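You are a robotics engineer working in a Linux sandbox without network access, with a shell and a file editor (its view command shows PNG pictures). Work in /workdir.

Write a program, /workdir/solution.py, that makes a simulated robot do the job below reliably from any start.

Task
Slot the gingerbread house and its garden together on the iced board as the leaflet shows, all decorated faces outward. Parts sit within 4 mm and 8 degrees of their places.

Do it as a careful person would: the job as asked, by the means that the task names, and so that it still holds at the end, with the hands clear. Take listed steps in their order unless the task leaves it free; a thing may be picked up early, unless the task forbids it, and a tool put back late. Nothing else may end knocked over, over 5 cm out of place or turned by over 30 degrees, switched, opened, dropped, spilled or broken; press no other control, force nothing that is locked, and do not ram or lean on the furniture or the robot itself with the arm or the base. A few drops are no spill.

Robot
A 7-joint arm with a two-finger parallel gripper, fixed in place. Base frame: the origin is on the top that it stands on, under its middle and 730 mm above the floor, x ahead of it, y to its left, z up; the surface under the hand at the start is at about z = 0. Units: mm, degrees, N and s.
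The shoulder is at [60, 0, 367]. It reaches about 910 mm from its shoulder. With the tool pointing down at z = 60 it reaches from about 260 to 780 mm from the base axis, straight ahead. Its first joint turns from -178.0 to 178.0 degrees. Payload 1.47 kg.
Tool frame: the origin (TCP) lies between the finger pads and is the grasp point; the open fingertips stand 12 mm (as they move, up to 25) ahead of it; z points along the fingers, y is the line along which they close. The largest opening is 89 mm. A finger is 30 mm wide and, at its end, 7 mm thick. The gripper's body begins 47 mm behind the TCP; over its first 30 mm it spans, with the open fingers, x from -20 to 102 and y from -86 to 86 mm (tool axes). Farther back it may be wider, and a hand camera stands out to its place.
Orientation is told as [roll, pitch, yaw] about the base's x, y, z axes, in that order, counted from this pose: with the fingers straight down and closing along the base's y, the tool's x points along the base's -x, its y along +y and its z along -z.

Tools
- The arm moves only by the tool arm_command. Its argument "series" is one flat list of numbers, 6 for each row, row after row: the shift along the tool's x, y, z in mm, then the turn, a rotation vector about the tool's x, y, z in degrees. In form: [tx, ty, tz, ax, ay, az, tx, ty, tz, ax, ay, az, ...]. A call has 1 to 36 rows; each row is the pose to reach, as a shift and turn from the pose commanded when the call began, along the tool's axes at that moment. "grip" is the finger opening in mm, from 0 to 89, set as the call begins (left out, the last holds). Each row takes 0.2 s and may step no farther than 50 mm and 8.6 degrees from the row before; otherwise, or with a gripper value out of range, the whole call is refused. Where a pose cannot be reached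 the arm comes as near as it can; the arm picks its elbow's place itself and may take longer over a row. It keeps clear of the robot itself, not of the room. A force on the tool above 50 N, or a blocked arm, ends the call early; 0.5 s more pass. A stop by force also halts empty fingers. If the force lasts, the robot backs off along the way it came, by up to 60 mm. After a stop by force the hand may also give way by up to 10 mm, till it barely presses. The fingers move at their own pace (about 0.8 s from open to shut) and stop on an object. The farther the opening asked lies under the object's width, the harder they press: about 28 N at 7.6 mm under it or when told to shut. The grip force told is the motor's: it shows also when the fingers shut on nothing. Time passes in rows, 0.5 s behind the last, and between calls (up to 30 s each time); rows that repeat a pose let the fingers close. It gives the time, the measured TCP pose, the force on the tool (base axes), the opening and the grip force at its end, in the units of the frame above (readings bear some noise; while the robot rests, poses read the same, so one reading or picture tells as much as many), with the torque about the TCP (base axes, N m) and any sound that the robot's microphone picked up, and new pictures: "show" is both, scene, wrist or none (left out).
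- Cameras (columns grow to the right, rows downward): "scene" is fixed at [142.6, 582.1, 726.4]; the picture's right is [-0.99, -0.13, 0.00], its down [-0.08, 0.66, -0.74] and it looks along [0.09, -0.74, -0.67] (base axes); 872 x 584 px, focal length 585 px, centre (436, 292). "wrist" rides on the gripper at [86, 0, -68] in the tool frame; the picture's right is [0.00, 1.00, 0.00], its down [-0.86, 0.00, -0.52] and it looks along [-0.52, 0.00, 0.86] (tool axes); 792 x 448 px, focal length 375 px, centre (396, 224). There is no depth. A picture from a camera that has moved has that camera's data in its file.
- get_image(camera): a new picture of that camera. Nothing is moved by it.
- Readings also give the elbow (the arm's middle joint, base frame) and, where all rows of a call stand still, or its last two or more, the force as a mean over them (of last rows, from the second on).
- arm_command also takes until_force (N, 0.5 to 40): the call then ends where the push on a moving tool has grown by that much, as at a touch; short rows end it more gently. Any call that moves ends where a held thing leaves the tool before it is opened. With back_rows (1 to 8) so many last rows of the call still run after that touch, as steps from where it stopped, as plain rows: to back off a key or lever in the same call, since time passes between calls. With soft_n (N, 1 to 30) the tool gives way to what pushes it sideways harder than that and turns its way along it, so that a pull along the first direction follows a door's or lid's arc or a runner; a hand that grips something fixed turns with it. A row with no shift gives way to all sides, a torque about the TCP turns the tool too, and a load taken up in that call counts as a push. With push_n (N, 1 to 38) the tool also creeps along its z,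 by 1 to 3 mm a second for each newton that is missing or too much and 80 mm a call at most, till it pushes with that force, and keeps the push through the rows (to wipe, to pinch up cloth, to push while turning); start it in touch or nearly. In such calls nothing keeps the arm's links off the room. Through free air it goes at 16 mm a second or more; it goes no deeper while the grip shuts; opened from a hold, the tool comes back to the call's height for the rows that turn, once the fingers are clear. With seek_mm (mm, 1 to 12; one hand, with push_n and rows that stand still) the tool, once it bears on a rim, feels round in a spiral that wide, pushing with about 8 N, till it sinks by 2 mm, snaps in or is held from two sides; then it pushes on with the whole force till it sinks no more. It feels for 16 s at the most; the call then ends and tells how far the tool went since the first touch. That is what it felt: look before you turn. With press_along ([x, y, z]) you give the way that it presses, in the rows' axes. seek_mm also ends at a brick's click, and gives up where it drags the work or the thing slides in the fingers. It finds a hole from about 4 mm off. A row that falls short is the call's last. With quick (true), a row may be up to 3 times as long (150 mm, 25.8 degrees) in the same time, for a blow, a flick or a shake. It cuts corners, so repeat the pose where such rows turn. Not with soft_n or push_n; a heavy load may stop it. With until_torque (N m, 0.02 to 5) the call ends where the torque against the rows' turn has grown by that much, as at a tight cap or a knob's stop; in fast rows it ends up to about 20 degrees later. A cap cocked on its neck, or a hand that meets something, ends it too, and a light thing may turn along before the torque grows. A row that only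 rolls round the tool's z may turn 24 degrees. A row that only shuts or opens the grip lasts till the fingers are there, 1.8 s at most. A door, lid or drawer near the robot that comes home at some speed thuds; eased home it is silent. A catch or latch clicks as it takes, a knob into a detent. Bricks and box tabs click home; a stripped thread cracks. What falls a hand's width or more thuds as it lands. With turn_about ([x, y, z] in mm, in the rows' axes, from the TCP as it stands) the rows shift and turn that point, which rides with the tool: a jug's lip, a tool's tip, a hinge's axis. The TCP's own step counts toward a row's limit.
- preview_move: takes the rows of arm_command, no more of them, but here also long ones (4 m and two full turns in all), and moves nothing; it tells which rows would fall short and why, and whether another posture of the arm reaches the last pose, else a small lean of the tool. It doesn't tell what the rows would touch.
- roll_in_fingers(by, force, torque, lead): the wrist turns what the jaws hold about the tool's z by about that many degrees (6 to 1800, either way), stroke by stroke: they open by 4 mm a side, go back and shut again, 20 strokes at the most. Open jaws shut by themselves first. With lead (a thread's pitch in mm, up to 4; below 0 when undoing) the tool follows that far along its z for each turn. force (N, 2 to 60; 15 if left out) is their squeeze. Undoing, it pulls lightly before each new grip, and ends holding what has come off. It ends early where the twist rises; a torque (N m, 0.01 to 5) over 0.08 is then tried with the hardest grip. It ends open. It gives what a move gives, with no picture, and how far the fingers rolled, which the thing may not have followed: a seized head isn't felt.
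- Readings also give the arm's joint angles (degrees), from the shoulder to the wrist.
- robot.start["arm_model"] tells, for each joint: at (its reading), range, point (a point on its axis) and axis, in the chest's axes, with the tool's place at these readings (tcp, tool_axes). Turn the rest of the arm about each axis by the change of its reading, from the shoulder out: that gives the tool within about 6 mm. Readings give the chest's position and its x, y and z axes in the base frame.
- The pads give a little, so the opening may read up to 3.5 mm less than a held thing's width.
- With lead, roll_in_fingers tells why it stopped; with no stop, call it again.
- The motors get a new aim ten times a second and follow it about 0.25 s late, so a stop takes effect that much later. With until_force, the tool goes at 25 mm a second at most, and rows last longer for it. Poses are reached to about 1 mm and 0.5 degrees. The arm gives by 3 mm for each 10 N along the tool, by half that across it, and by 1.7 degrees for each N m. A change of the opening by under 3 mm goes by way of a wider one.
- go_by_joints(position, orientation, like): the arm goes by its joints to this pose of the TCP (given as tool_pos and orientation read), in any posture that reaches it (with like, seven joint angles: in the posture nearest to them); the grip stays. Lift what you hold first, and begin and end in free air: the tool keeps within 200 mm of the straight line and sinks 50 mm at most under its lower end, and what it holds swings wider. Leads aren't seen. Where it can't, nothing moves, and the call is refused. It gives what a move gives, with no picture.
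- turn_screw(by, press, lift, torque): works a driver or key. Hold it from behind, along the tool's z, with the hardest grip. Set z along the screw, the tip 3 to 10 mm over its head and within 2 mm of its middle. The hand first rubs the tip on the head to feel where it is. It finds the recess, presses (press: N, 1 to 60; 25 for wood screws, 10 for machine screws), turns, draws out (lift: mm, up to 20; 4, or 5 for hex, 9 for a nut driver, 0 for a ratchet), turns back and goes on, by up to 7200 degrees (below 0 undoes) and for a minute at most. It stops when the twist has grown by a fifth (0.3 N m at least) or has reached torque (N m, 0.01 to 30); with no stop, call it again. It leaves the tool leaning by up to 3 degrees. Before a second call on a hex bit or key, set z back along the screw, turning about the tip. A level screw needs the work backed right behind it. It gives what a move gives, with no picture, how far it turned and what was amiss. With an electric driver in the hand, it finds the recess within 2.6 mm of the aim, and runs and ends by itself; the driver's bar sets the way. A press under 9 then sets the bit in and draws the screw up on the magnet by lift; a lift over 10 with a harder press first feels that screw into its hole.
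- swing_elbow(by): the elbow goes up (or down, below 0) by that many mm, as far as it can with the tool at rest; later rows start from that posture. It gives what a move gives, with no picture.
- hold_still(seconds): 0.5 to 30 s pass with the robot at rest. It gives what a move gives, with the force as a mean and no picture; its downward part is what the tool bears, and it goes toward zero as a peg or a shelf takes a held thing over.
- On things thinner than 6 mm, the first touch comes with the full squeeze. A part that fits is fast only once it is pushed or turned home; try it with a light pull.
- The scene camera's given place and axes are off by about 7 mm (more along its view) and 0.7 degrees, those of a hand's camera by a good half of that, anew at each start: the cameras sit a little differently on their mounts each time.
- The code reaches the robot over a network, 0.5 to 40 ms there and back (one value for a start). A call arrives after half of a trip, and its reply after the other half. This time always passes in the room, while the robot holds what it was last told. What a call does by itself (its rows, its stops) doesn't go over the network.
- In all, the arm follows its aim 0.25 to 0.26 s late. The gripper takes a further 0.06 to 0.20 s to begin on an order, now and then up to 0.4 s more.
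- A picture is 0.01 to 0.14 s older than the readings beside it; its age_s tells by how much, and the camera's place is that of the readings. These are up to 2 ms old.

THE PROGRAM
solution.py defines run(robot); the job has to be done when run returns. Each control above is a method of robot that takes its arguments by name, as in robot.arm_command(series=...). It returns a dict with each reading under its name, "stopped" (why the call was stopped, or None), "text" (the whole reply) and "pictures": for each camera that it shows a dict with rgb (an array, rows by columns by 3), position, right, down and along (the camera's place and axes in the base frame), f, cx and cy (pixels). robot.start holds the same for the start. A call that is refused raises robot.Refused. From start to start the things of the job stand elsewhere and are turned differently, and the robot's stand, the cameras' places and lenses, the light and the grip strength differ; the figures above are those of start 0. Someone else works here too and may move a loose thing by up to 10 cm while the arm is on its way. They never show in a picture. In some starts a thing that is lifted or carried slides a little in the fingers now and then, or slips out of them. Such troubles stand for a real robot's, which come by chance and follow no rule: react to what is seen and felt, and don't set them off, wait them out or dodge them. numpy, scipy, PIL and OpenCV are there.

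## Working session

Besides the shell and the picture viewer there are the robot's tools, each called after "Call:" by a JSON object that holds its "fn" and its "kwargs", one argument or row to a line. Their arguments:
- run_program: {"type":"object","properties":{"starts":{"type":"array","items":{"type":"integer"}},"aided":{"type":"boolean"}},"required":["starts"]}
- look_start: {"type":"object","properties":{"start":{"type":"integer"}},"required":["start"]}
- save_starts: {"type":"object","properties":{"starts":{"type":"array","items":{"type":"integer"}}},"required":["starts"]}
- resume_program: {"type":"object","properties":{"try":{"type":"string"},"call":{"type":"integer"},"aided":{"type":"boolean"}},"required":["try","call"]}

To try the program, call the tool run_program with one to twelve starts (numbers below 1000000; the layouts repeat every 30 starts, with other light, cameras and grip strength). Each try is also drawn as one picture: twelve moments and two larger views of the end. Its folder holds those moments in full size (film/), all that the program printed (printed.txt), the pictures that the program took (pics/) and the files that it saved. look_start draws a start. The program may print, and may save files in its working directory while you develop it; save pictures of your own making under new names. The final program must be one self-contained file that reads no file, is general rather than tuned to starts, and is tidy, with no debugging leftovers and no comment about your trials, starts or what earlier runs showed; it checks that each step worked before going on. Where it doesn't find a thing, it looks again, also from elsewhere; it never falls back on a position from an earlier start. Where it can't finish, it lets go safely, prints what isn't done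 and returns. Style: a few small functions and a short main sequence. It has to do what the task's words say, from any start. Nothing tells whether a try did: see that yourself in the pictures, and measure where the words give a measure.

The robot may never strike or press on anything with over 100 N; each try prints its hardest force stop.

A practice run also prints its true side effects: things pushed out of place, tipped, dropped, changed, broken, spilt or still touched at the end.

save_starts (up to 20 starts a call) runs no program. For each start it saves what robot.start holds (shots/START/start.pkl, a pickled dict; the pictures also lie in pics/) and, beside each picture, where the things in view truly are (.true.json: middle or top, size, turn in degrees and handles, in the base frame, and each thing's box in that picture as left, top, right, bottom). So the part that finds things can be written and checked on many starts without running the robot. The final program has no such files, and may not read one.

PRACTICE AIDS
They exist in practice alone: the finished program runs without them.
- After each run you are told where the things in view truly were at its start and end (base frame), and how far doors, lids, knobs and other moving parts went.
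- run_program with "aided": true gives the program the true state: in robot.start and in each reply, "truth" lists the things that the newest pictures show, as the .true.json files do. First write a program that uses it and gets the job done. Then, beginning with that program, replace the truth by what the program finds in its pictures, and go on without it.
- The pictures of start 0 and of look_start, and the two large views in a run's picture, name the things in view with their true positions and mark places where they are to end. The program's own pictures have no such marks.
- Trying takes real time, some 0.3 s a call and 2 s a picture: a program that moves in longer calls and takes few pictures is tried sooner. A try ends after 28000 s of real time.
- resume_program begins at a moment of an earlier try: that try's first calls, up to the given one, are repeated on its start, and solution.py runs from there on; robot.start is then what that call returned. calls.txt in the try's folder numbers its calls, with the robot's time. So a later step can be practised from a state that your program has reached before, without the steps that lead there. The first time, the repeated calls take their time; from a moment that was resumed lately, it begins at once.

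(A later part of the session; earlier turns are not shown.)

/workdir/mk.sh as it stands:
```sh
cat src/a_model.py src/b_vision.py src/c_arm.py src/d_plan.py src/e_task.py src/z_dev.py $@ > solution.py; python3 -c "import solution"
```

```bash
cd /workdir && sh mk.sh && wc -l src/*.py solution.py && cat src/e_task.py
```

```text
   166 src/a_model.py
   224 src/b_vision.py
   183 src/c_arm.py
    32 src/collect.py
   102 src/d_plan.py
   305 src/e_task.py
    50 src/x_cap.py
    13 src/x_drag.py
    35 src/x_droop.py
    23 src/x_grip.py
    11 src/x_photo.py
    23 src/x_pinch.py
    20 src/x_plate.py
    20 src/x_prec.py
    23 src/x_prev.py
    32 src/x_prev2.py
    33 src/x_prev3.py
     1 src/x_resume.py
    15 src/x_soft.py
    37 src/x_tip.py
    76 src/z_dev.py
  1056 solution.py
  2480 total


# ---------------------------------------------------------------- the job

def spiral(count):
    """Offsets along and across a slot at which to try a part that has caught so many times."""
    return 0.55 * np.sqrt(count % 25) * np.array([1.2 * np.cos(2.4 * count), 0.85 * np.sin(2.4 * count)])


def overview(stand, yaw=180):
    """A pose from which the wrist camera takes in a whole stand."""
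    offset = stand.place[:2, 3] - SHOULDER[:2]
    lean = np.clip((norm(offset) - 400) / 12, 0, 25) if yaw == 180 else 10
    radius = norm(offset) + (38 - 9 * lean) * (yaw == 180)
    return from_polar(heading(offset), np.clip(radius, 225, 640), 540, lean, 0, yaw)


class Builder:
    def __init__(self, robot):
        self.arm = Arm(robot)
        self.stands, self.parts = make_kit()
        self.board = self.stands[0]
        self.eyes = Eyes(self.stands, self.parts)
        self.held, self.hold = None, None    # the part in the fingers and its pose in the tool frame
        self.way_back = None                 # the stand and the plan by which to put it back

    def survey(self):
        """Finds the board and the racks, and calibrates the wrist camera on them."""
        arm, views = self.arm, []
        arm.travel(from_polar(to_polar(arm.at)[0], RING, 647), 400)
        for azimuth in np.array([-66, -22, 22, 66]) * (1 if arm.at[1, 3] < 0 else -1):
            arm.swing_to([azimuth, 248, 647, 33, 0, 180])
            views.append(arm.look())
        for stand in self.stands:
            self.eyes.search(views, stand)
        arm.grip(THICKNESS + SLACK)
        for stand in sorted(self.stands, key=lambda s: norm(s.place[:2, 3] - arm.at[:2, 3])):
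            for yaw in (90, 180, 270) if stand is self.board else (180,):
                arm.travel(overview(stand, yaw))
                views.append(arm.look())
        self.eyes.fit(views, self.stands, (14, 7, 3, 2.5), calibrate=True)
        log("survey", to_twist(self.eyes.mount), [self.eyes.agreement(views[4:], s) for s in self.stands])

    def look(self):
        """A picture in which a held part does not count as scenery."""
        view = self.arm.look()
        if self.held:
            view.hidden.append((self.held.solid, self.arm.at @ self.hold, -np.inf))
        return view

    def find_again(self, stand):
        views, before = [], stand.place
        for yaw in (180, 90, 270):
            self.arm.travel(overview(stand, yaw))
            views.append(self.look())
            self.eyes.search(views, stand)
            self.eyes.fit(views, [stand], (3, 2.5))
            log("  find again", stand.name, self.eyes.agreement(views, stand), to_twist(inv(before) @ stand.place)[[0, 1, 5]])
            if self.eyes.agreement(views, stand) > 0.62:
                return
            stand.place = before
        raise Trouble(f"the {stand.name} is not to be found")

    def hover(self, stand, tool, height=CRUISE, step=BRISK):
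        """Takes the tool to a pose on a stand, and corrects the stand's place by the picture that it gives."""
        arm = self.arm
        for share in (0.5, 0.35, 0.35):
            before, target = stand.place, stand.place @ tool
            near = norm(to_twist(inv(arm.at) @ target)) < 20
            if not (arm.follow([target], 10) if near else arm.travel(target, height, step)):
                raise Trouble(f"the arm did not get over the {stand.name}")
            view = self.look()
            self.eyes.fit([view], [stand], (6, 3, 2.5))
            log("  sight", stand.name, self.eyes.agreement([view], stand), to_twist(inv(before) @ stand.place)[[0, 1, 5]])
            if self.eyes.agreement([view], stand) > share:
                return view
            stand.place = before
            self.find_again(stand)
        raise Trouble(f"the {stand.name} is not seen from above")

    def stage(self, stand):
        """Waits between that stand and the board, in a posture from which both are easy to reach."""
        azimuth = np.mean([heading(s.place[:2, 3] - SHOULDER[:2]) for s in (stand, self.board)])
        self.arm.travel(from_polar(azimuth, RING, CRUISE + WRIST))

    def choose(self, thing, source, stand, plans):
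        """The best of the plans that the arm can follow from source, with a little to spare; or None."""
        others = [p for p in self.parts if p is not thing]
        for index, plan in enumerate(ranked(plans, source, stand, others)[:40]):
            way_out = [pose(-3) @ source @ p @ plan.grasp for p in (pose(z=100), pose(), *plan.way_out)]
            way_in = [pose(-3) @ stand.place @ plan.seat @ p @ plan.grasp for p in plan.way_in]
            way_in += [way_in[-1] @ pose(z=-50)] * plan.hooked
            if self.arm.reaches(way_in, plan.height) and self.arm.reaches(way_out):
                log(thing.name, "plan", index, "lean", to_polar(plan.grasp)[3:5])
                return plan
        return None

    def pick(self, part, plan):
        arm, stand = self.arm, part.stand
        arm.grip(plan.opening)
        self.hover(stand, part.seat @ pose(z=100) @ plan.grasp)
        source = stand.place @ part.seat
        log("  there", part, source)
        target = source @ plan.grasp
        arm.follow([shifted(target, [0, 0, 70])])
        if not arm.follow([target], 5, until_force=3.5):
            raise Trouble(f"the fingers met something above the {part.name}")
        if norm(arm.at - target) > 1.8:
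            arm.follow([target])
        if not arm.pinch(THICKNESS, plan.force):
            raise Trouble(f"the fingers get no hold of the {part.name}")
        log("  grasp", to_twist(inv(target) @ arm.at), arm.reply["grip_force"])
        in_plane = to_twist(inv(arm.at) @ target) * [1, 0, 1, 0, 1, 0]
        self.held, self.hold = part, from_twist(in_plane) @ inv(plan.grasp)
        self.way_back = stand, replace(plan, seat=part.seat, hooked=False,
                                       way_in=[pose(z=50) @ plan.way_out[-1], *plan.way_out[::-1], pose()])
        part.stand = None
        if plan.hooked:
            shifts = np.arange(-3.5, 3.5, 0.1) * np.sign(plan.grasp[0, 3])
            self.hold = self.eyes.roof_hold(arm.look(), arm.at, [self.hold @ pose(shift) for shift in shifts])
            log("  shift", part, arm.at @ self.hold)
        arm.follow([source @ p @ inv(self.hold) for p in plan.way_out], 5)

    def feel_in(self, tools, across):
        """Slides the held part home along these poses of the tool, or comes back to the first.

        The pinch is too light to force a chamfer, so where the part catches, it backs off and tries again
        a little to one side, along the two axes given.
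        """
        arm, tools = self.arm, spaced(tools, 0.7)
        first = deepest = caught = 0
        centre = np.zeros(3)
        while caught < 25:
            offset = centre + across @ spiral(caught)
            path = [shifted(tool, offset) for tool in tools]
            arm.follow([path[first]], 5, until_force=3)
            arm.follow(path[first + 1:], until_force=2)
            reached = arm.nearest(path)
            log("  feel", offset @ across, reached, len(path))
            if reached >= len(path) - 5:
                return True
            if reached > deepest + 5:
                deepest, centre, caught = reached, offset, 0
            first, caught = max(reached - 5, 0), caught + 1
            arm.follow([path[first]])
        arm.follow(path[first::-1])
        return False

    def hook(self, tools):
        """Gets a roof's far hole over its tab. A roof that rests on top of the tab prises at the fingers."""
        arm = self.arm
        arm.follow(tools[:1], 5, until_force=3)
        free = arm.squeeze(3)
        caught = arm.follow(tools[1:], 1.2, until_force=3) and arm.squeeze(3) < free + 0.8
        self.look(); log("  hook", self.held, arm.at @ self.hold, caught, free, arm.reply["grip_force"])
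        return caught

    def try_seat(self, stand, plan, along):
        """One go at seating the held part, so far along its slot, begun with a look from above."""
        arm, part, seat = self.arm, self.held, plan.seat @ pose(along)
        view = self.hover(stand, seat @ plan.way_in[0] @ inv(self.hold), plan.height, plan.step)
        log("  held", part, arm.at @ self.hold, arm.reply["grip_force"])
        if arm.squeeze() < 1:
            self.held, part.stand = None, self.way_back[0]
            raise Trouble(f"the {part.name} slipped out of the fingers")
        if plan.hooked:
            self.hold = self.eyes.roof_hold(view, arm.at, [drooped(self.hold, a) for a in np.arange(25, -25, -0.1)])
            log("  droop", part, arm.at @ self.hold, to_twist(self.hold @ plan.grasp)[4])
        # A roof is aimed a little high: its far corner meets the ridge, which guides it down to its place.
        place, hold = stand.place @ seat, drooped(self.hold, 2.2 * plan.hooked)
        tools = [place @ p @ inv(hold) for p in plan.way_in]
        if plan.hooked:
            seated = self.hook(tools[1:4]) and self.feel_in(tools[4:], place[:3, [2, 0]])
        else:
            seated = self.feel_in(tools[1:], place[:3, :2])
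        if not seated:
            way = spaced(tools, 4)
            arm.follow(way[arm.nearest(way)::-1])
        return seated

    def insert(self, stand, plan):
        arm, part = self.arm, self.held
        alongs = (0, 1.6, -1.6, 0, 3, -3) if plan.hooked else (0, 0, 4.5, -4.5, 9, -9)
        if not any(self.try_seat(stand, plan, along) for along in alongs):
            raise Trouble(f"the {part.name} does not go in")
        arm.grip(THICKNESS + SLACK - 2)
        part.stand, part.seat, self.held = stand, plan.seat, None
        if plan.hooked:
            arm.follow([arm.aim @ pose(z=-56)], 5, until_force=4)
        arm.rise(40, 10)
        arm.rise(60)
        self.confirm(part)

    def confirm(self, part):
        """Checks that a part is seen where it was put, if need be from elsewhere too."""
        for yaw in (None, 180, 90, 270):
            if yaw:
                self.arm.travel(overview(part.stand, yaw))
            view = self.look()
            log("  placed", part, part.stand.place @ part.seat, self.eyes.shows(view, part))
            if self.eyes.shows(view, part):
                return
        part.stand = None
        raise Failure(f"the {part.name} is not seen where it was put")

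    def nudge(self, stand, x, distance):
        """Slides a stand away from the arm, by about that distance at that x."""
        arm = self.arm
        self.stage(stand)
        plan = self.choose(stand, stand.place, stand, nudge_plans(stand, x, distance))
        if not plan:
            raise Trouble(f"the {stand.name} is too near the arm, and cannot be slid back")
        arm.grip(plan.opening)
        self.hover(stand, pose(z=100) @ plan.grasp)
        along_finger = [pose(0, -0.18 * z, z) for z in (13, 0)]
        if self.feel_in([stand.place @ p @ plan.grasp for p in along_finger], stand.place[:3, :2]):
            grasp = inv(stand.place) @ arm.aim
            arm.follow([stand.place @ plan.seat @ pose(y=2) @ grasp], 2, until_force=20)
            log("  pushed", distance, arm.reply["contact_force"], arm.reply["grip_width"], arm.reply["grip_force"])
            stand.place = arm.at @ inv(grasp) @ pose(y=-2)
            arm.follow([stand.place @ p @ grasp for p in along_finger[::-1]], 2)
        arm.rise(80)
        self.find_again(stand)

    def make_room(self, parts):
        """Slides the board back till the hand fits between the arm's plinth and these parts' places."""
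        for _ in range(6):
            lack, x = max((crowding(part, self.board.place @ part.goal), part.goal[0, 3]) for part in parts)
            log("room", lack, x)
            if lack <= 0:
                return
            self.nudge(self.board, x, lack + 4)
        raise Trouble("the board stays too near the arm")

    def roof_plan(self, roof):
        """A plan for a roof, which is first stood the other way round in its rack where the arm needs that."""
        rack = roof.stand
        seats = [roof.seat] + [pose(0, y, 6, yaw=yaw) for y in (19.5, roof.seat[1, 3]) for yaw in (180, 0)]
        self.stage(rack)
        for end in (1, -1):    # the end toward the board first: nothing unknown stands there
            for seat in seats:
                plan = self.choose(roof, rack.place @ seat, self.board, roof_plans(roof, end * round(seat[0, 0])))
                if plan and seat is roof.seat:
                    return plan
                detour = plan and self.choose(roof, rack.place @ roof.seat, rack, upright_plans(roof, [seat], 12))
                if detour:
                    self.pick(roof, detour)
                    self.insert(rack, detour)
                    return plan
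        raise Trouble(f"the arm does not reach the {roof.name} and its place")

    def upright_plan(self, part):
        """A plan for any other part, whose rack is first slid back where the arm needs that."""
        rack, seats = part.stand, [part.goal] + [part.goal @ HALF_TURN] * part.two_faced
        for _ in range(4):
            self.stage(rack)
            source = rack.place @ part.seat
            plan = self.choose(part, source, self.board, upright_plans(part, seats, part.travel))
            if plan:
                return plan
            self.nudge(rack, part.seat[0, 3], max(crowding(part, source), 8) + 4)
        raise Trouble(f"the arm does not reach the {part.name} and its place")

    def fit_in(self, part):
        plan = self.roof_plan(part) if part.outline is ROOF else self.upright_plan(part)
        self.pick(part, plan)
        self.insert(self.board, plan)

    def let_go(self):
        """Frees the hand: a held part goes back into its rack."""
        if self.held:
            self.insert(*self.way_back)
        else:
            self.arm.grip(max(THICKNESS + SLACK, self.arm.reply["grip_width"]))
            self.arm.rise(80, 10)

    def persist(self, step, *arguments):
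        """Does a step; where it goes wrong, frees the hand and does it again."""
        for _ in range(2):
            try:
                return step(*arguments)
            except Trouble as trouble:
                print(f"Trying again: {trouble}")
                self.let_go()
        return step(*arguments)


def run(robot):
    builder = Builder(robot)
    house, garden, front = builder.parts[:8], builder.parts[8:], builder.parts[12:]
    try:
        builder.survey()
        for part in house:
            builder.persist(builder.fit_in, part)
        builder.persist(builder.make_room, front)
        for part in garden:
            builder.persist(builder.fit_in, part)
        builder.find_again(builder.board)
    except Failure as failure:
        print(f"Not finished: {failure}.")
        with suppress(Failure):
            builder.let_go()
    for part in builder.parts:
        if part.stand is not builder.board:
            print(f"Not done: the {part.name}")
```

```bash
cd /workdir && cat src/a_model.py src/c_arm.py src/z_dev.py; cat f.sh mk.sh
```

```text
"""Slots the gingerbread house and its garden together on the iced board.

Lengths are in mm and angles in degrees. A pose is a 4 x 4 matrix.
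"""
from contextlib import suppress
from dataclasses import dataclass, replace

import cv2
import numpy as np
from scipy.optimize import least_squares
from scipy.spatial.transform import Rotation

inv = np.linalg.inv
norm = np.linalg.norm


# ---------------------------------------------------------------- geometry

def pose(x=0.0, y=0.0, z=0.0, roll=0.0, pitch=0.0, yaw=0.0):
    m = np.eye(4)
    m[:3, :3] = Rotation.from_euler("xyz", [roll, pitch, yaw], degrees=True).as_matrix()
    m[:3, 3] = x, y, z
    return m


def apply(m, points):
    return np.asarray(points, float) @ m[:3, :3].T + m[:3, 3]


def to_twist(m):
    """Shift and rotation vector of a pose."""
    return np.r_[m[:3, 3], Rotation.from_matrix(m[:3, :3]).as_rotvec(degrees=True)]


def from_twist(twist):
    m = np.eye(4)
    m[:3, :3] = Rotation.from_rotvec(twist[3:], degrees=True).as_matrix()
    m[:3, 3] = twist[:3]
    return m


def shifted(m, shift):
    """The pose moved along the base axes."""
    return pose(*shift) @ m


def heading(vector):
    return np.degrees(np.arctan2(vector[1], vector[0]))


# ---------------------------------------------------------------- the kit

GREY, WOOD, BISCUIT, UNKNOWN = range(4)
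THICKNESS = 8.0


def mirrored(*half):
    return np.array(list(half) + [(-x, z) for x, z in reversed(half)], float)


def tab(half_width):
    return (half_width - 1.5, 0), (half_width, 1.5), (half_width, 11)


def notches(depth):
    return (39, 0), (40.5, 1.5), (40.5, depth), (49.5, depth), (49.5, 1.5), (51, 0)


# A biscuit's frame: x across it, z up from its lowest point, the decorated face toward -y.
WALL = mirrored(*tab(30), (65, 11), (65, 71), (51, 71), (49.5, 69.5), (49.5, 41), (40.5, 41),
                (40.5, 69.5), (39, 71))
GABLE = mirrored(*notches(30), (65, 0), (65, 55), (43, 77), (50, 84.5), (50, 88), (38.5, 99.5),
                 (35, 99.5), (28, 92), (6, 114), (4.5, 112.5), (4.5, 102))
RIDGE = mirrored(*notches(12), (75, 0), (75, 60), (6, 60), (4.5, 58.5), (4.5, 52))
ROOF = mirrored((75, 0), (75, 100))
CHIMNEY = mirrored((4.5, 24), (4.5, 12.5), (17, 0), (18, 0), (18, 51), (21, 51), (21, 60))
FORKED = mirrored(*tab(15), (28, 11), (28, 15), (16, 39.5), (22.5, 39.5), (22.5, 41), (12, 64),
                  (17, 64), (17, 66), (11.5, 78), (9, 79), (6, 79), (4.5, 77.5), (4.5, 45.5))
POINTED = mirrored((4.5, 36), (4.5, 1.5), (6, 0), (28, 0), (28, 4), (16, 28.5), (22.5, 28.5),
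                   (22.5, 30), (12, 53), (16.5, 53), (16.5, 55), (2, 90))
FENCE = mirrored(*tab(20), (30, 11), (30, 37), (23, 46), (15.3, 37), (7.6, 46), (0.1, 37))
MAN = mirrored(*tab(12), (15, 12), (16.5, 17), (15, 23), (12, 27), (12, 31), (10, 31), (10, 42),
               (20, 44), (25, 47), (25.5, 51), (23, 55), (17, 56.5), (7, 56), (10, 59),
               (11.5, 65), (10, 71), (6, 75), (2, 76))
SNOWMAN = mirrored(*tab(12), (14, 11), (18, 17), (20, 24), (18, 33), (14, 39), (9, 43), (12, 48),
                   (13, 54), (11, 60), (10, 62), (14.5, 62), (14.5, 66), (9.5, 66), (9.5, 78))


class Solid:
    """An outline in the x-z plane, thickened along y, with points sampled along its edges."""

    def __init__(self, kind, outline, thickness=THICKNESS, place=np.eye(4)):
        self.kind = kind
        faces = [np.insert(outline, 1, side * thickness / 2, axis=1) for side in (-1, 1)]
        self.faces = apply(place, faces)
        starts = np.vstack([*self.faces, self.faces[0]])
        spans = np.vstack([*np.roll(self.faces, -1, axis=1), self.faces[1]]) - starts
        counts = (norm(spans, axis=1) / 2.5).astype(int)
        shares = np.concatenate([(np.arange(n) + 0.5) / n for n in counts if n])
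        spans = np.repeat(spans, counts, axis=0)
        self.points = np.repeat(starts, counts, axis=0) + spans * shares[:, None]
        self.tangents = spans / norm(spans, axis=1, keepdims=True)


def slab(half_x, half_y, bottom, top, radius):
    """A flat grey block with rounded corners."""
    turns = np.radians([quarter + a for quarter in (0, 90, 180, 270) for a in (0, 30, 60, 90)])
    centres = np.repeat([(1, 1), (-1, 1), (-1, -1), (1, -1)], 4, axis=0) * [half_x - radius, half_y - radius]
    outline = centres + radius * np.c_[np.cos(turns), np.sin(turns)]
    return Solid(GREY, outline, top - bottom, pose(z=(top + bottom) / 2, roll=90))


@dataclass(eq=False)
class Stand:
    """The board or a rack."""
    name: str
    slabs: list
    top: float
    handle: tuple       # it can be slid by a fingertip in a slot at this (x, y), or at (-x, y)
    slots: tuple = ()   # those that help to find it, as (x, y, yaw, length)
    place: np.ndarray = None


@dataclass(eq=False)
class Part:
    name: str
    outline: np.ndarray
    stand: Stand        # what it stands on, None while it is held
    seat: np.ndarray    # its pose on that stand
    goal: np.ndarray    # its pose on the board
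    depth: float        # how far the fingertips reach down over it
    travel: float       # how far it slides from the first touch to its place
    two_faced: bool = False

    def __post_init__(self):
        self.solid = Solid(BISCUIT, self.outline)
        self.height = self.outline[:, 1].max()


def make_kit():
    """The stands, and the parts in the leaflet's order."""
    slots = [(side * x, y, yaw, length) for side in (-1, 1) for x, y, yaw, length in
             ((45, 30, 90, 61), (122, 30, 0, 31), (115, -82.4, 0, 41), (42, -82.4, 0, 25))]
    board = Stand("board", [slab(165, 117.5, 0, 3.2, 3), slab(157.6, 110.2, 3, 17.7, 10)], 19, (122, 30), slots)
    large = Stand("large rack", [slab(87.3, 112.3, 0, 17.9, 6)], 18, (45, 97.5))
    small = Stand("small rack", [slab(124.2, 89.9, 0, 17.9, 6)], 18, (55, 72))
    roof = pose(80, 0, 64.7, roll=-45, yaw=90)
    parts = [
        Part("left wall", WALL, large, pose(0, -97.5, 7), pose(-45, 30, 8, yaw=-90), 18, 11),
        Part("right wall", WALL, large, pose(0, -58.5, 7), pose(45, 30, 8, yaw=90), 18, 11),
        Part("window gable", GABLE, large, pose(0, 97.5, 6), pose(0, 75, 19, yaw=180), 32, 60),
        Part("door gable", GABLE, large, pose(0, 58.5, 6), pose(0, -15, 19), 32, 60),
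        Part("ridge", RIDGE, small, pose(0, 72, 6), pose(0, 30, 107, yaw=90), 20, 24, True),
        Part("right roof", ROOF, large, pose(0, 19.5, 6), pose(y=30) @ roof, 20, 13),
        Part("left roof", ROOF, large, pose(0, -19.5, 6), pose(y=30, yaw=180) @ roof, 20, 13),
        Part("chimney", CHIMNEY, small, pose(85, -72, 6), pose(0, 30, 135), 16, 32, True),
        Part("left forked tree", FORKED, small, pose(85, 24, 7), pose(-122, 30, 8), 25, 11, True),
        Part("right forked tree", FORKED, small, pose(85, -24, 7), pose(122, 30, 8), 25, 11, True),
        Part("left pointed tree", POINTED, small, pose(-85, 24, 6), pose(-122, 30, 19, yaw=90), 20, 68, True),
        Part("right pointed tree", POINTED, small, pose(0, 24, 6), pose(122, 30, 19, yaw=90), 20, 68, True),
        Part("left fence", FENCE, small, pose(-85, -72, 7), pose(-115, -82.4, 8), 16, 11, True),
        Part("right fence", FENCE, small, pose(0, -72, 7), pose(115, -82.4, 8), 16, 11, True),
        Part("gingerbread man", MAN, small, pose(-85, -24, 6), pose(-42, -82.4, 8), 22, 11),
        Part("snowman", SNOWMAN, small, pose(0, -24, 6), pose(42, -82.4, 8), 22, 11),
    ]
    return [board, large, small], parts


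# ---------------------------------------------------------------- the arm

SHOULDER = np.array([60.0, 0.0, 367.0])
FINGERS_DOWN = pose(pitch=180)
WRIST, FINGERTIP = 247.0, 25.0     # behind and ahead of the TCP
RING = 330.0                       # the wrist's radius while the arm swings or the hand turns
CRUISE = 310.0                     # the TCP's height while it does
SLACK = 7.0                        # by how much the open fingers are wider than a part
BRISK = 45.0                       # mm a row


class Failure(Exception):
    """The job cannot be finished."""


class Trouble(Failure):
    """A step did not work, and may be tried again."""


def tool_pose(reply):
    return pose(*reply["tool_pos"], *reply["orientation"]) @ FINGERS_DOWN


def to_polar(tool):
    """The wrist's azimuth, radius and height, and the tool's lean, roll and yaw against that azimuth."""
    wrist = apply(tool, [0, 0, -WRIST]) - SHOULDER * [1, 1, 0]
    lean, roll, yaw = Rotation.from_matrix((tool @ FINGERS_DOWN)[:3, :3]).as_euler("yxz", degrees=True)
    yaw = (yaw - heading(wrist) + roll / 2) % 360 - roll / 2    # it wraps round where the last joint ends
    return np.array([heading(wrist), norm(wrist[:2]), wrist[2], lean, roll, yaw])


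def from_polar(azimuth, radius, height, lean=0.0, roll=0.0, yaw=180.0):
    """At yaw 180 the camera is on the outside, and the last joint in the middle of its range."""
    return (pose(*SHOULDER[:2], yaw=azimuth) @ pose(radius, 0, height, roll=roll, yaw=yaw)
            @ pose(pitch=lean) @ FINGERS_DOWN @ pose(z=WRIST))


def raised(tool, height):
    """The pose lifted till the TCP is at that height, or as far as the arm reaches."""
    _, radius, wrist_height = to_polar(tool)[:3]
    ceiling = SHOULDER[2] + np.sqrt(max(630 ** 2 - (radius - 76) ** 2, 0))
    return shifted(tool, [0, 0, max(0, min(height - tool[2, 3], ceiling - wrist_height))])


def line(start, end, step=BRISK):
    """Poses along the straight way from start (left out) to end."""
    twist = to_twist(inv(start) @ end)
    count = int(max(1, np.ceil(norm(twist[:3]) / step), np.ceil(norm(twist[3:]) / 8)))
    return [start @ from_twist(twist * (i + 1) / count) for i in range(count)]


def spaced(path, step):
    """The poses, with as many between them as that step needs."""
    return path[:1] + [p for a, b in zip(path, path[1:]) for p in line(a, b, step)]


def arc(start, end):
    """Poses from one polar form (left out) to another."""
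    def spread(count):
        return [from_polar(*form) for form in np.linspace(start, end, count)]

    rough = spread(11)
    count = 10 * max(max(norm(t[:3]) / 42, norm(t[3:]) / 7.5)
                     for t in (to_twist(inv(a) @ b) for a, b in zip(rough, rough[1:])))
    return spread(int(count) + 2)[1:]


def stops(start, target, height):
    """The way at that height from above start to above target, in polar form; a long one goes by the ring."""
    first, last = to_polar(raised(start, height)), to_polar(raised(target, height))
    forms = [first, last]
    if abs(last[0] - first[0]) > 30 or abs(last[5] - first[5]) > 40:
        for azimuth, yaw in (first[::5], last[::5]):
            form = to_polar(raised(from_polar(azimuth, RING, first[2], first[3]), height))
            forms.insert(-1, np.r_[form[:5], np.clip(yaw, 30, 330)])
    if abs(last[4]) > 45 > abs(first[4]):    # rolling before leaning is easier on a hanging roof
        forms.insert(-1, np.r_[last[:3], first[3], last[4:]])
    return forms


class Arm:
    """Keeps the pose that the arm is at, and the one it was told: each move misses by a little, and anew."""

    def __init__(self, robot):
        self.robot = robot
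        self.note(robot.start)
        self.aim = self.at

    def note(self, reply):
        self.reply, self.at = reply, tool_pose(reply)
        if "heard: crash" in reply["text"]:
            self.aim = self.at
            raise Failure("something has broken")
        return reply

    def arrived(self, target):
        error = to_twist(inv(target) @ self.at)
        there = not self.reply["stopped"] and norm(error) < 8
        self.aim = target @ from_twist(0.2 * error) if there else self.at
        return there

    def follow(self, path, step=BRISK, **options):
        """Runs along the poses; tells whether it got to the last one without a stop."""
        path = spaced([self.aim, *path], step)[1:]
        for first in range(0, len(path), 36):
            rows = [to_twist(inv(self.aim) @ p) for p in path[first:first + 36]]
            self.note(self.robot.arm_command(series=np.ravel(rows).tolist(), **options))
            if not self.arrived(path[first:first + 36][-1]):
                return False
        return True

    def nearest(self, path):
        """The index of the pose that is nearest to the tool."""
        return int(np.argmin([norm(to_twist(inv(self.at) @ p)) for p in path]))

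    def rise(self, height, step=BRISK):
        return self.follow([shifted(self.aim, [0, 0, height])], step)

    def swing_to(self, form):
        """By the joints to a polar form, with the elbow on top."""
        target, last_joint = from_polar(*form), np.clip(180 - form[5] - form[4] / 2, -170, 170)
        angles = Rotation.from_matrix((target @ FINGERS_DOWN)[:3, :3]).as_euler("xyz", degrees=True)
        try:
            self.note(self.robot.go_by_joints(position=target[:3, 3].tolist(), orientation=angles.tolist(),
                                              like=[form[0], 0, 0, 120, 0, 60, last_joint]))
        except self.robot.Refused:
            return self.follow(arc(to_polar(self.aim), np.array(form)))
        return self.arrived(target)

    def travel(self, target, height=CRUISE, step=BRISK):
        """Up to that height, around the base and down to the target; tells whether it got there."""
        first, *forms, last = stops(self.aim, target, height)
        if norm(from_polar(*first) - self.aim) > 5:
            self.follow([from_polar(*first)], step)
        if not all(self.swing_to(form) for form in forms):
            return False
        above = self.follow(arc(to_polar(self.aim), last), step) if step < BRISK else self.swing_to(last)
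        return above and (norm(target - self.aim) < 1 or self.follow([target], step))

    def reaches(self, path, height=CRUISE):
        """Asks the robot whether it could travel to the first of the poses and run along the others."""
        forms = stops(self.aim, path[0], height)
        legs = [*(arc(a, b) for a, b in zip(forms, forms[1:])), path]
        stride = int(np.ceil(sum(map(len, legs)) / (36 - len(legs))))
        rows = [to_twist(inv(self.aim) @ p) for leg in legs for p in leg[::-stride][::-1]]
        try:
            return "would fall short" not in self.robot.preview_move(series=np.ravel(rows).tolist())["text"]
        except self.robot.Refused:
            return False

    def grip(self, opening):
        return self.note(self.robot.arm_command(series=[0.0] * 6, grip=opening))

    def squeeze(self, readings=2):
        """The grip force, as the mean of so many readings."""
        more = [self.robot.arm_command(series=[0.0] * 6) for _ in range(readings - 1)]
        return np.mean([reply["grip_force"] for reply in (self.reply, *more)])

    def pinch(self, width, force):
        """Closes on a biscuit with about that force; tells whether one is held.

        The fingers land anywhere within a millimetre of the opening asked, and asking for nearly a
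        millimetre under the width brings a squeeze that breaks it. So it takes many gentle goes.
        """
        free = width + 1.5
        for attempt in range(100):
            reply = self.grip(max(free - 0.7, width - min(0.53 + 0.012 * attempt, 0.75)))
            free = min(free, reply["grip_width"])
            enough = force * (1 - max(attempt - 15, 0) / 300)
            log("    pinch", reply["grip_width"], reply["grip_force"])
            if free < width - 1.1 and reply["grip_force"] < 1:
                return False
            if enough < reply["grip_force"] < 7 and self.squeeze() > enough:
                return True
            self.grip(width + 4 + 0.37 * attempt % 2)
        return False

    def look(self):
        self.note(self.robot.arm_command(series=[0.0] * 6, show="wrist"))
        fingers = [(finger(side, self.reply["grip_width"]), self.at, -np.inf) for side in (-1, 1)]
        return View(self.reply["pictures"]["wrist"], fingers)


import pickle
_LOG=[]; _LOOKS=[]; _B=[]; _STATES=[]; _TRUTH=[None]
RESUME=None
def _fmt(a):
    if isinstance(a,(float,np.floating)): return '%.2f'%a
    if isinstance(a,(list,tuple,np.ndarray)): return '['+' '.join(_fmt(b) for b in a)+']'
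    return str(a)
def _versus(part,at):
    c=apply(at,[0,0,part.height/2]); T=[t for t in _TRUTH[0] or [] if t['name']!='iced board' and abs(max(t['size'])-max(part.height,np.ptp(part.outline[:,0])))<12]
    if not T: return '-'
    t=min(T,key=lambda t:norm(t['centre']-c))
    if norm(t['centre']-c)>60: return '-'
    return 'true'+_fmt(np.round((t['centre']-c)@at[:3,:3],1)).replace('0 ',' ').replace('0]',']')+' yaw %.0f tilt %s'%((t['yaw']-heading(at[:,0])+90)%180-90,t['tilt'])
def log(*a):
    a=list(a); b=_B[0]
    if len(a)>2 and isinstance(a[1],Part):
        a[1:3]=[_versus(a[1],a[2])]
    if a[0]=='    pinch':
        if 'pinch' in _LOG[-1]: _LOG[-1]+=' %.1f/%.1f'%tuple(a[1:]); return
        a=['  pinch %.1f/%.1f'%tuple(a[1:])]
    _LOG.append('%6.1f c%d #%d '%(b.arm.reply['clock'],b.arm.robot.calls,len(_LOOKS))+' '.join(map(_fmt,a)))
class _Robot:
    def __init__(self,robot): self.r=robot; self.start=robot.start; self.Refused=robot.Refused; self.calls=RESUME['calls'] if RESUME else 0
    def __getattr__(self,name):
        def f(**k):
            self.calls+=1
            try: r=getattr(self.r,name)(**k)
            except self.Refused as e:
                self.calls-=1; log('  REFUSED',name,str(e)[:150]); raise
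            t=r.get('text','')
            if name=='preview_move':
                if 'short' in t: log('  PREVIEW',len(k['series'])//6,t[t.find('(row'):][:75])
                return r
            if r.get('pictures') and r.get('truth'): _TRUTH[0]=r['truth']
            if 'heard' in t: log('  HEARD',t[t.index('heard'):][:60].replace('\n',' '))
            if 'reach' in t or 'short' in t: log('  SHORT',name,r['joint angles'],t[max(t.find('reach'),t.find('short'))-60:][:160].replace('\n',' '))
            elif r.get('stopped') and 'changed by' not in r['stopped']: log('  STOP',r['stopped'][:80],r['contact_force'])
            return r
        return f
_init=Builder.__init__
def _i(self,robot): _init(self,robot); _B.append(self)
Builder.__init__=_i
def _state(b):
    return dict(places=[s.place for s in b.stands],parts=[(b.stands.index(p.stand) if p.stand else None,p.seat) for p in b.parts],load=b.hold if b.held else None,mount=b.eyes.mount,wood=b.eyes.wood,calls=b.arm.robot.calls)
_look=Arm.look
def _l(self,*a,**k):
    v=_look(self,*a,**k); b=_B[0]
    _LOOKS.append(dict(_state(b),at=self.at,grip=self.reply['grip_width'],q=self.reply['joint angles'],pic={c:{k:x for k,x in p.items() if k!='rgb'} for c,p in self.reply['pictures'].items()},truth=self.reply.get('truth')))
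    return v
Arm.look=_l
_survey=Builder.survey
def _s(b):
    if not RESUME: return _survey(b)
    for s,p in zip(b.stands,RESUME['places']): s.place=np.array(p)
    for p,(k,seat) in zip(b.parts,RESUME['parts']): p.stand=b.stands[k]; p.seat=np.array(seat)
    b.eyes.mount=np.array(RESUME['mount']); b.eyes.wood=RESUME['wood']; log('resumed')
Builder.survey=_s
_fit_in=Builder.fit_in
STOP_AT=99
def _f(b,part):
    k=b.parts.index(part)
    if RESUME and k<RESUME['next']: return
    _STATES.append(dict(_state(b),next=k))
    if k>=STOP_AT: raise SystemExit
    return _fit_in(b,part)
Builder.fit_in=_f
_run=run
def run(robot):
    import time; t0=time.process_time()
    try: _run(_Robot(robot))
    except SystemExit: pass
    finally:
        open('log.txt','w').write('\n'.join(_LOG)+'\n'); pickle.dump(_LOOKS,open('looks.pkl','wb')); pickle.dump(_STATES,open('states.pkl','wb'))
        print('cpu %.0f'%(time.process_time()-t0),'clock',_B[0].arm.reply['clock'],'last:',_LOG[-1][:150] if _LOG else '')
sed -E 's/([0-9]\.[0-9])[0-9]/\1/g; s/ +/ /g; s/-0\.0\b/0/g; s/\.0\b//g' | awk '/PREVIEW/{n++; if(n>1)next} !/PREVIEW/{n=0} /feel/{k++; f=f" "$(NF-1); if(k==1)h=$1" "$2" "$3; l=$0; next} k{sub(/.*feel/,"",l); print h" feel x"k":"f" last"l; k=0; f=""} {print} END{if(k)print h" feel x"k":"f}' | cut -c1-${1:-190}
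cat src/a_model.py src/b_vision.py src/c_arm.py src/d_plan.py src/e_task.py src/z_dev.py $@ > solution.py; python3 -c "import solution"
```

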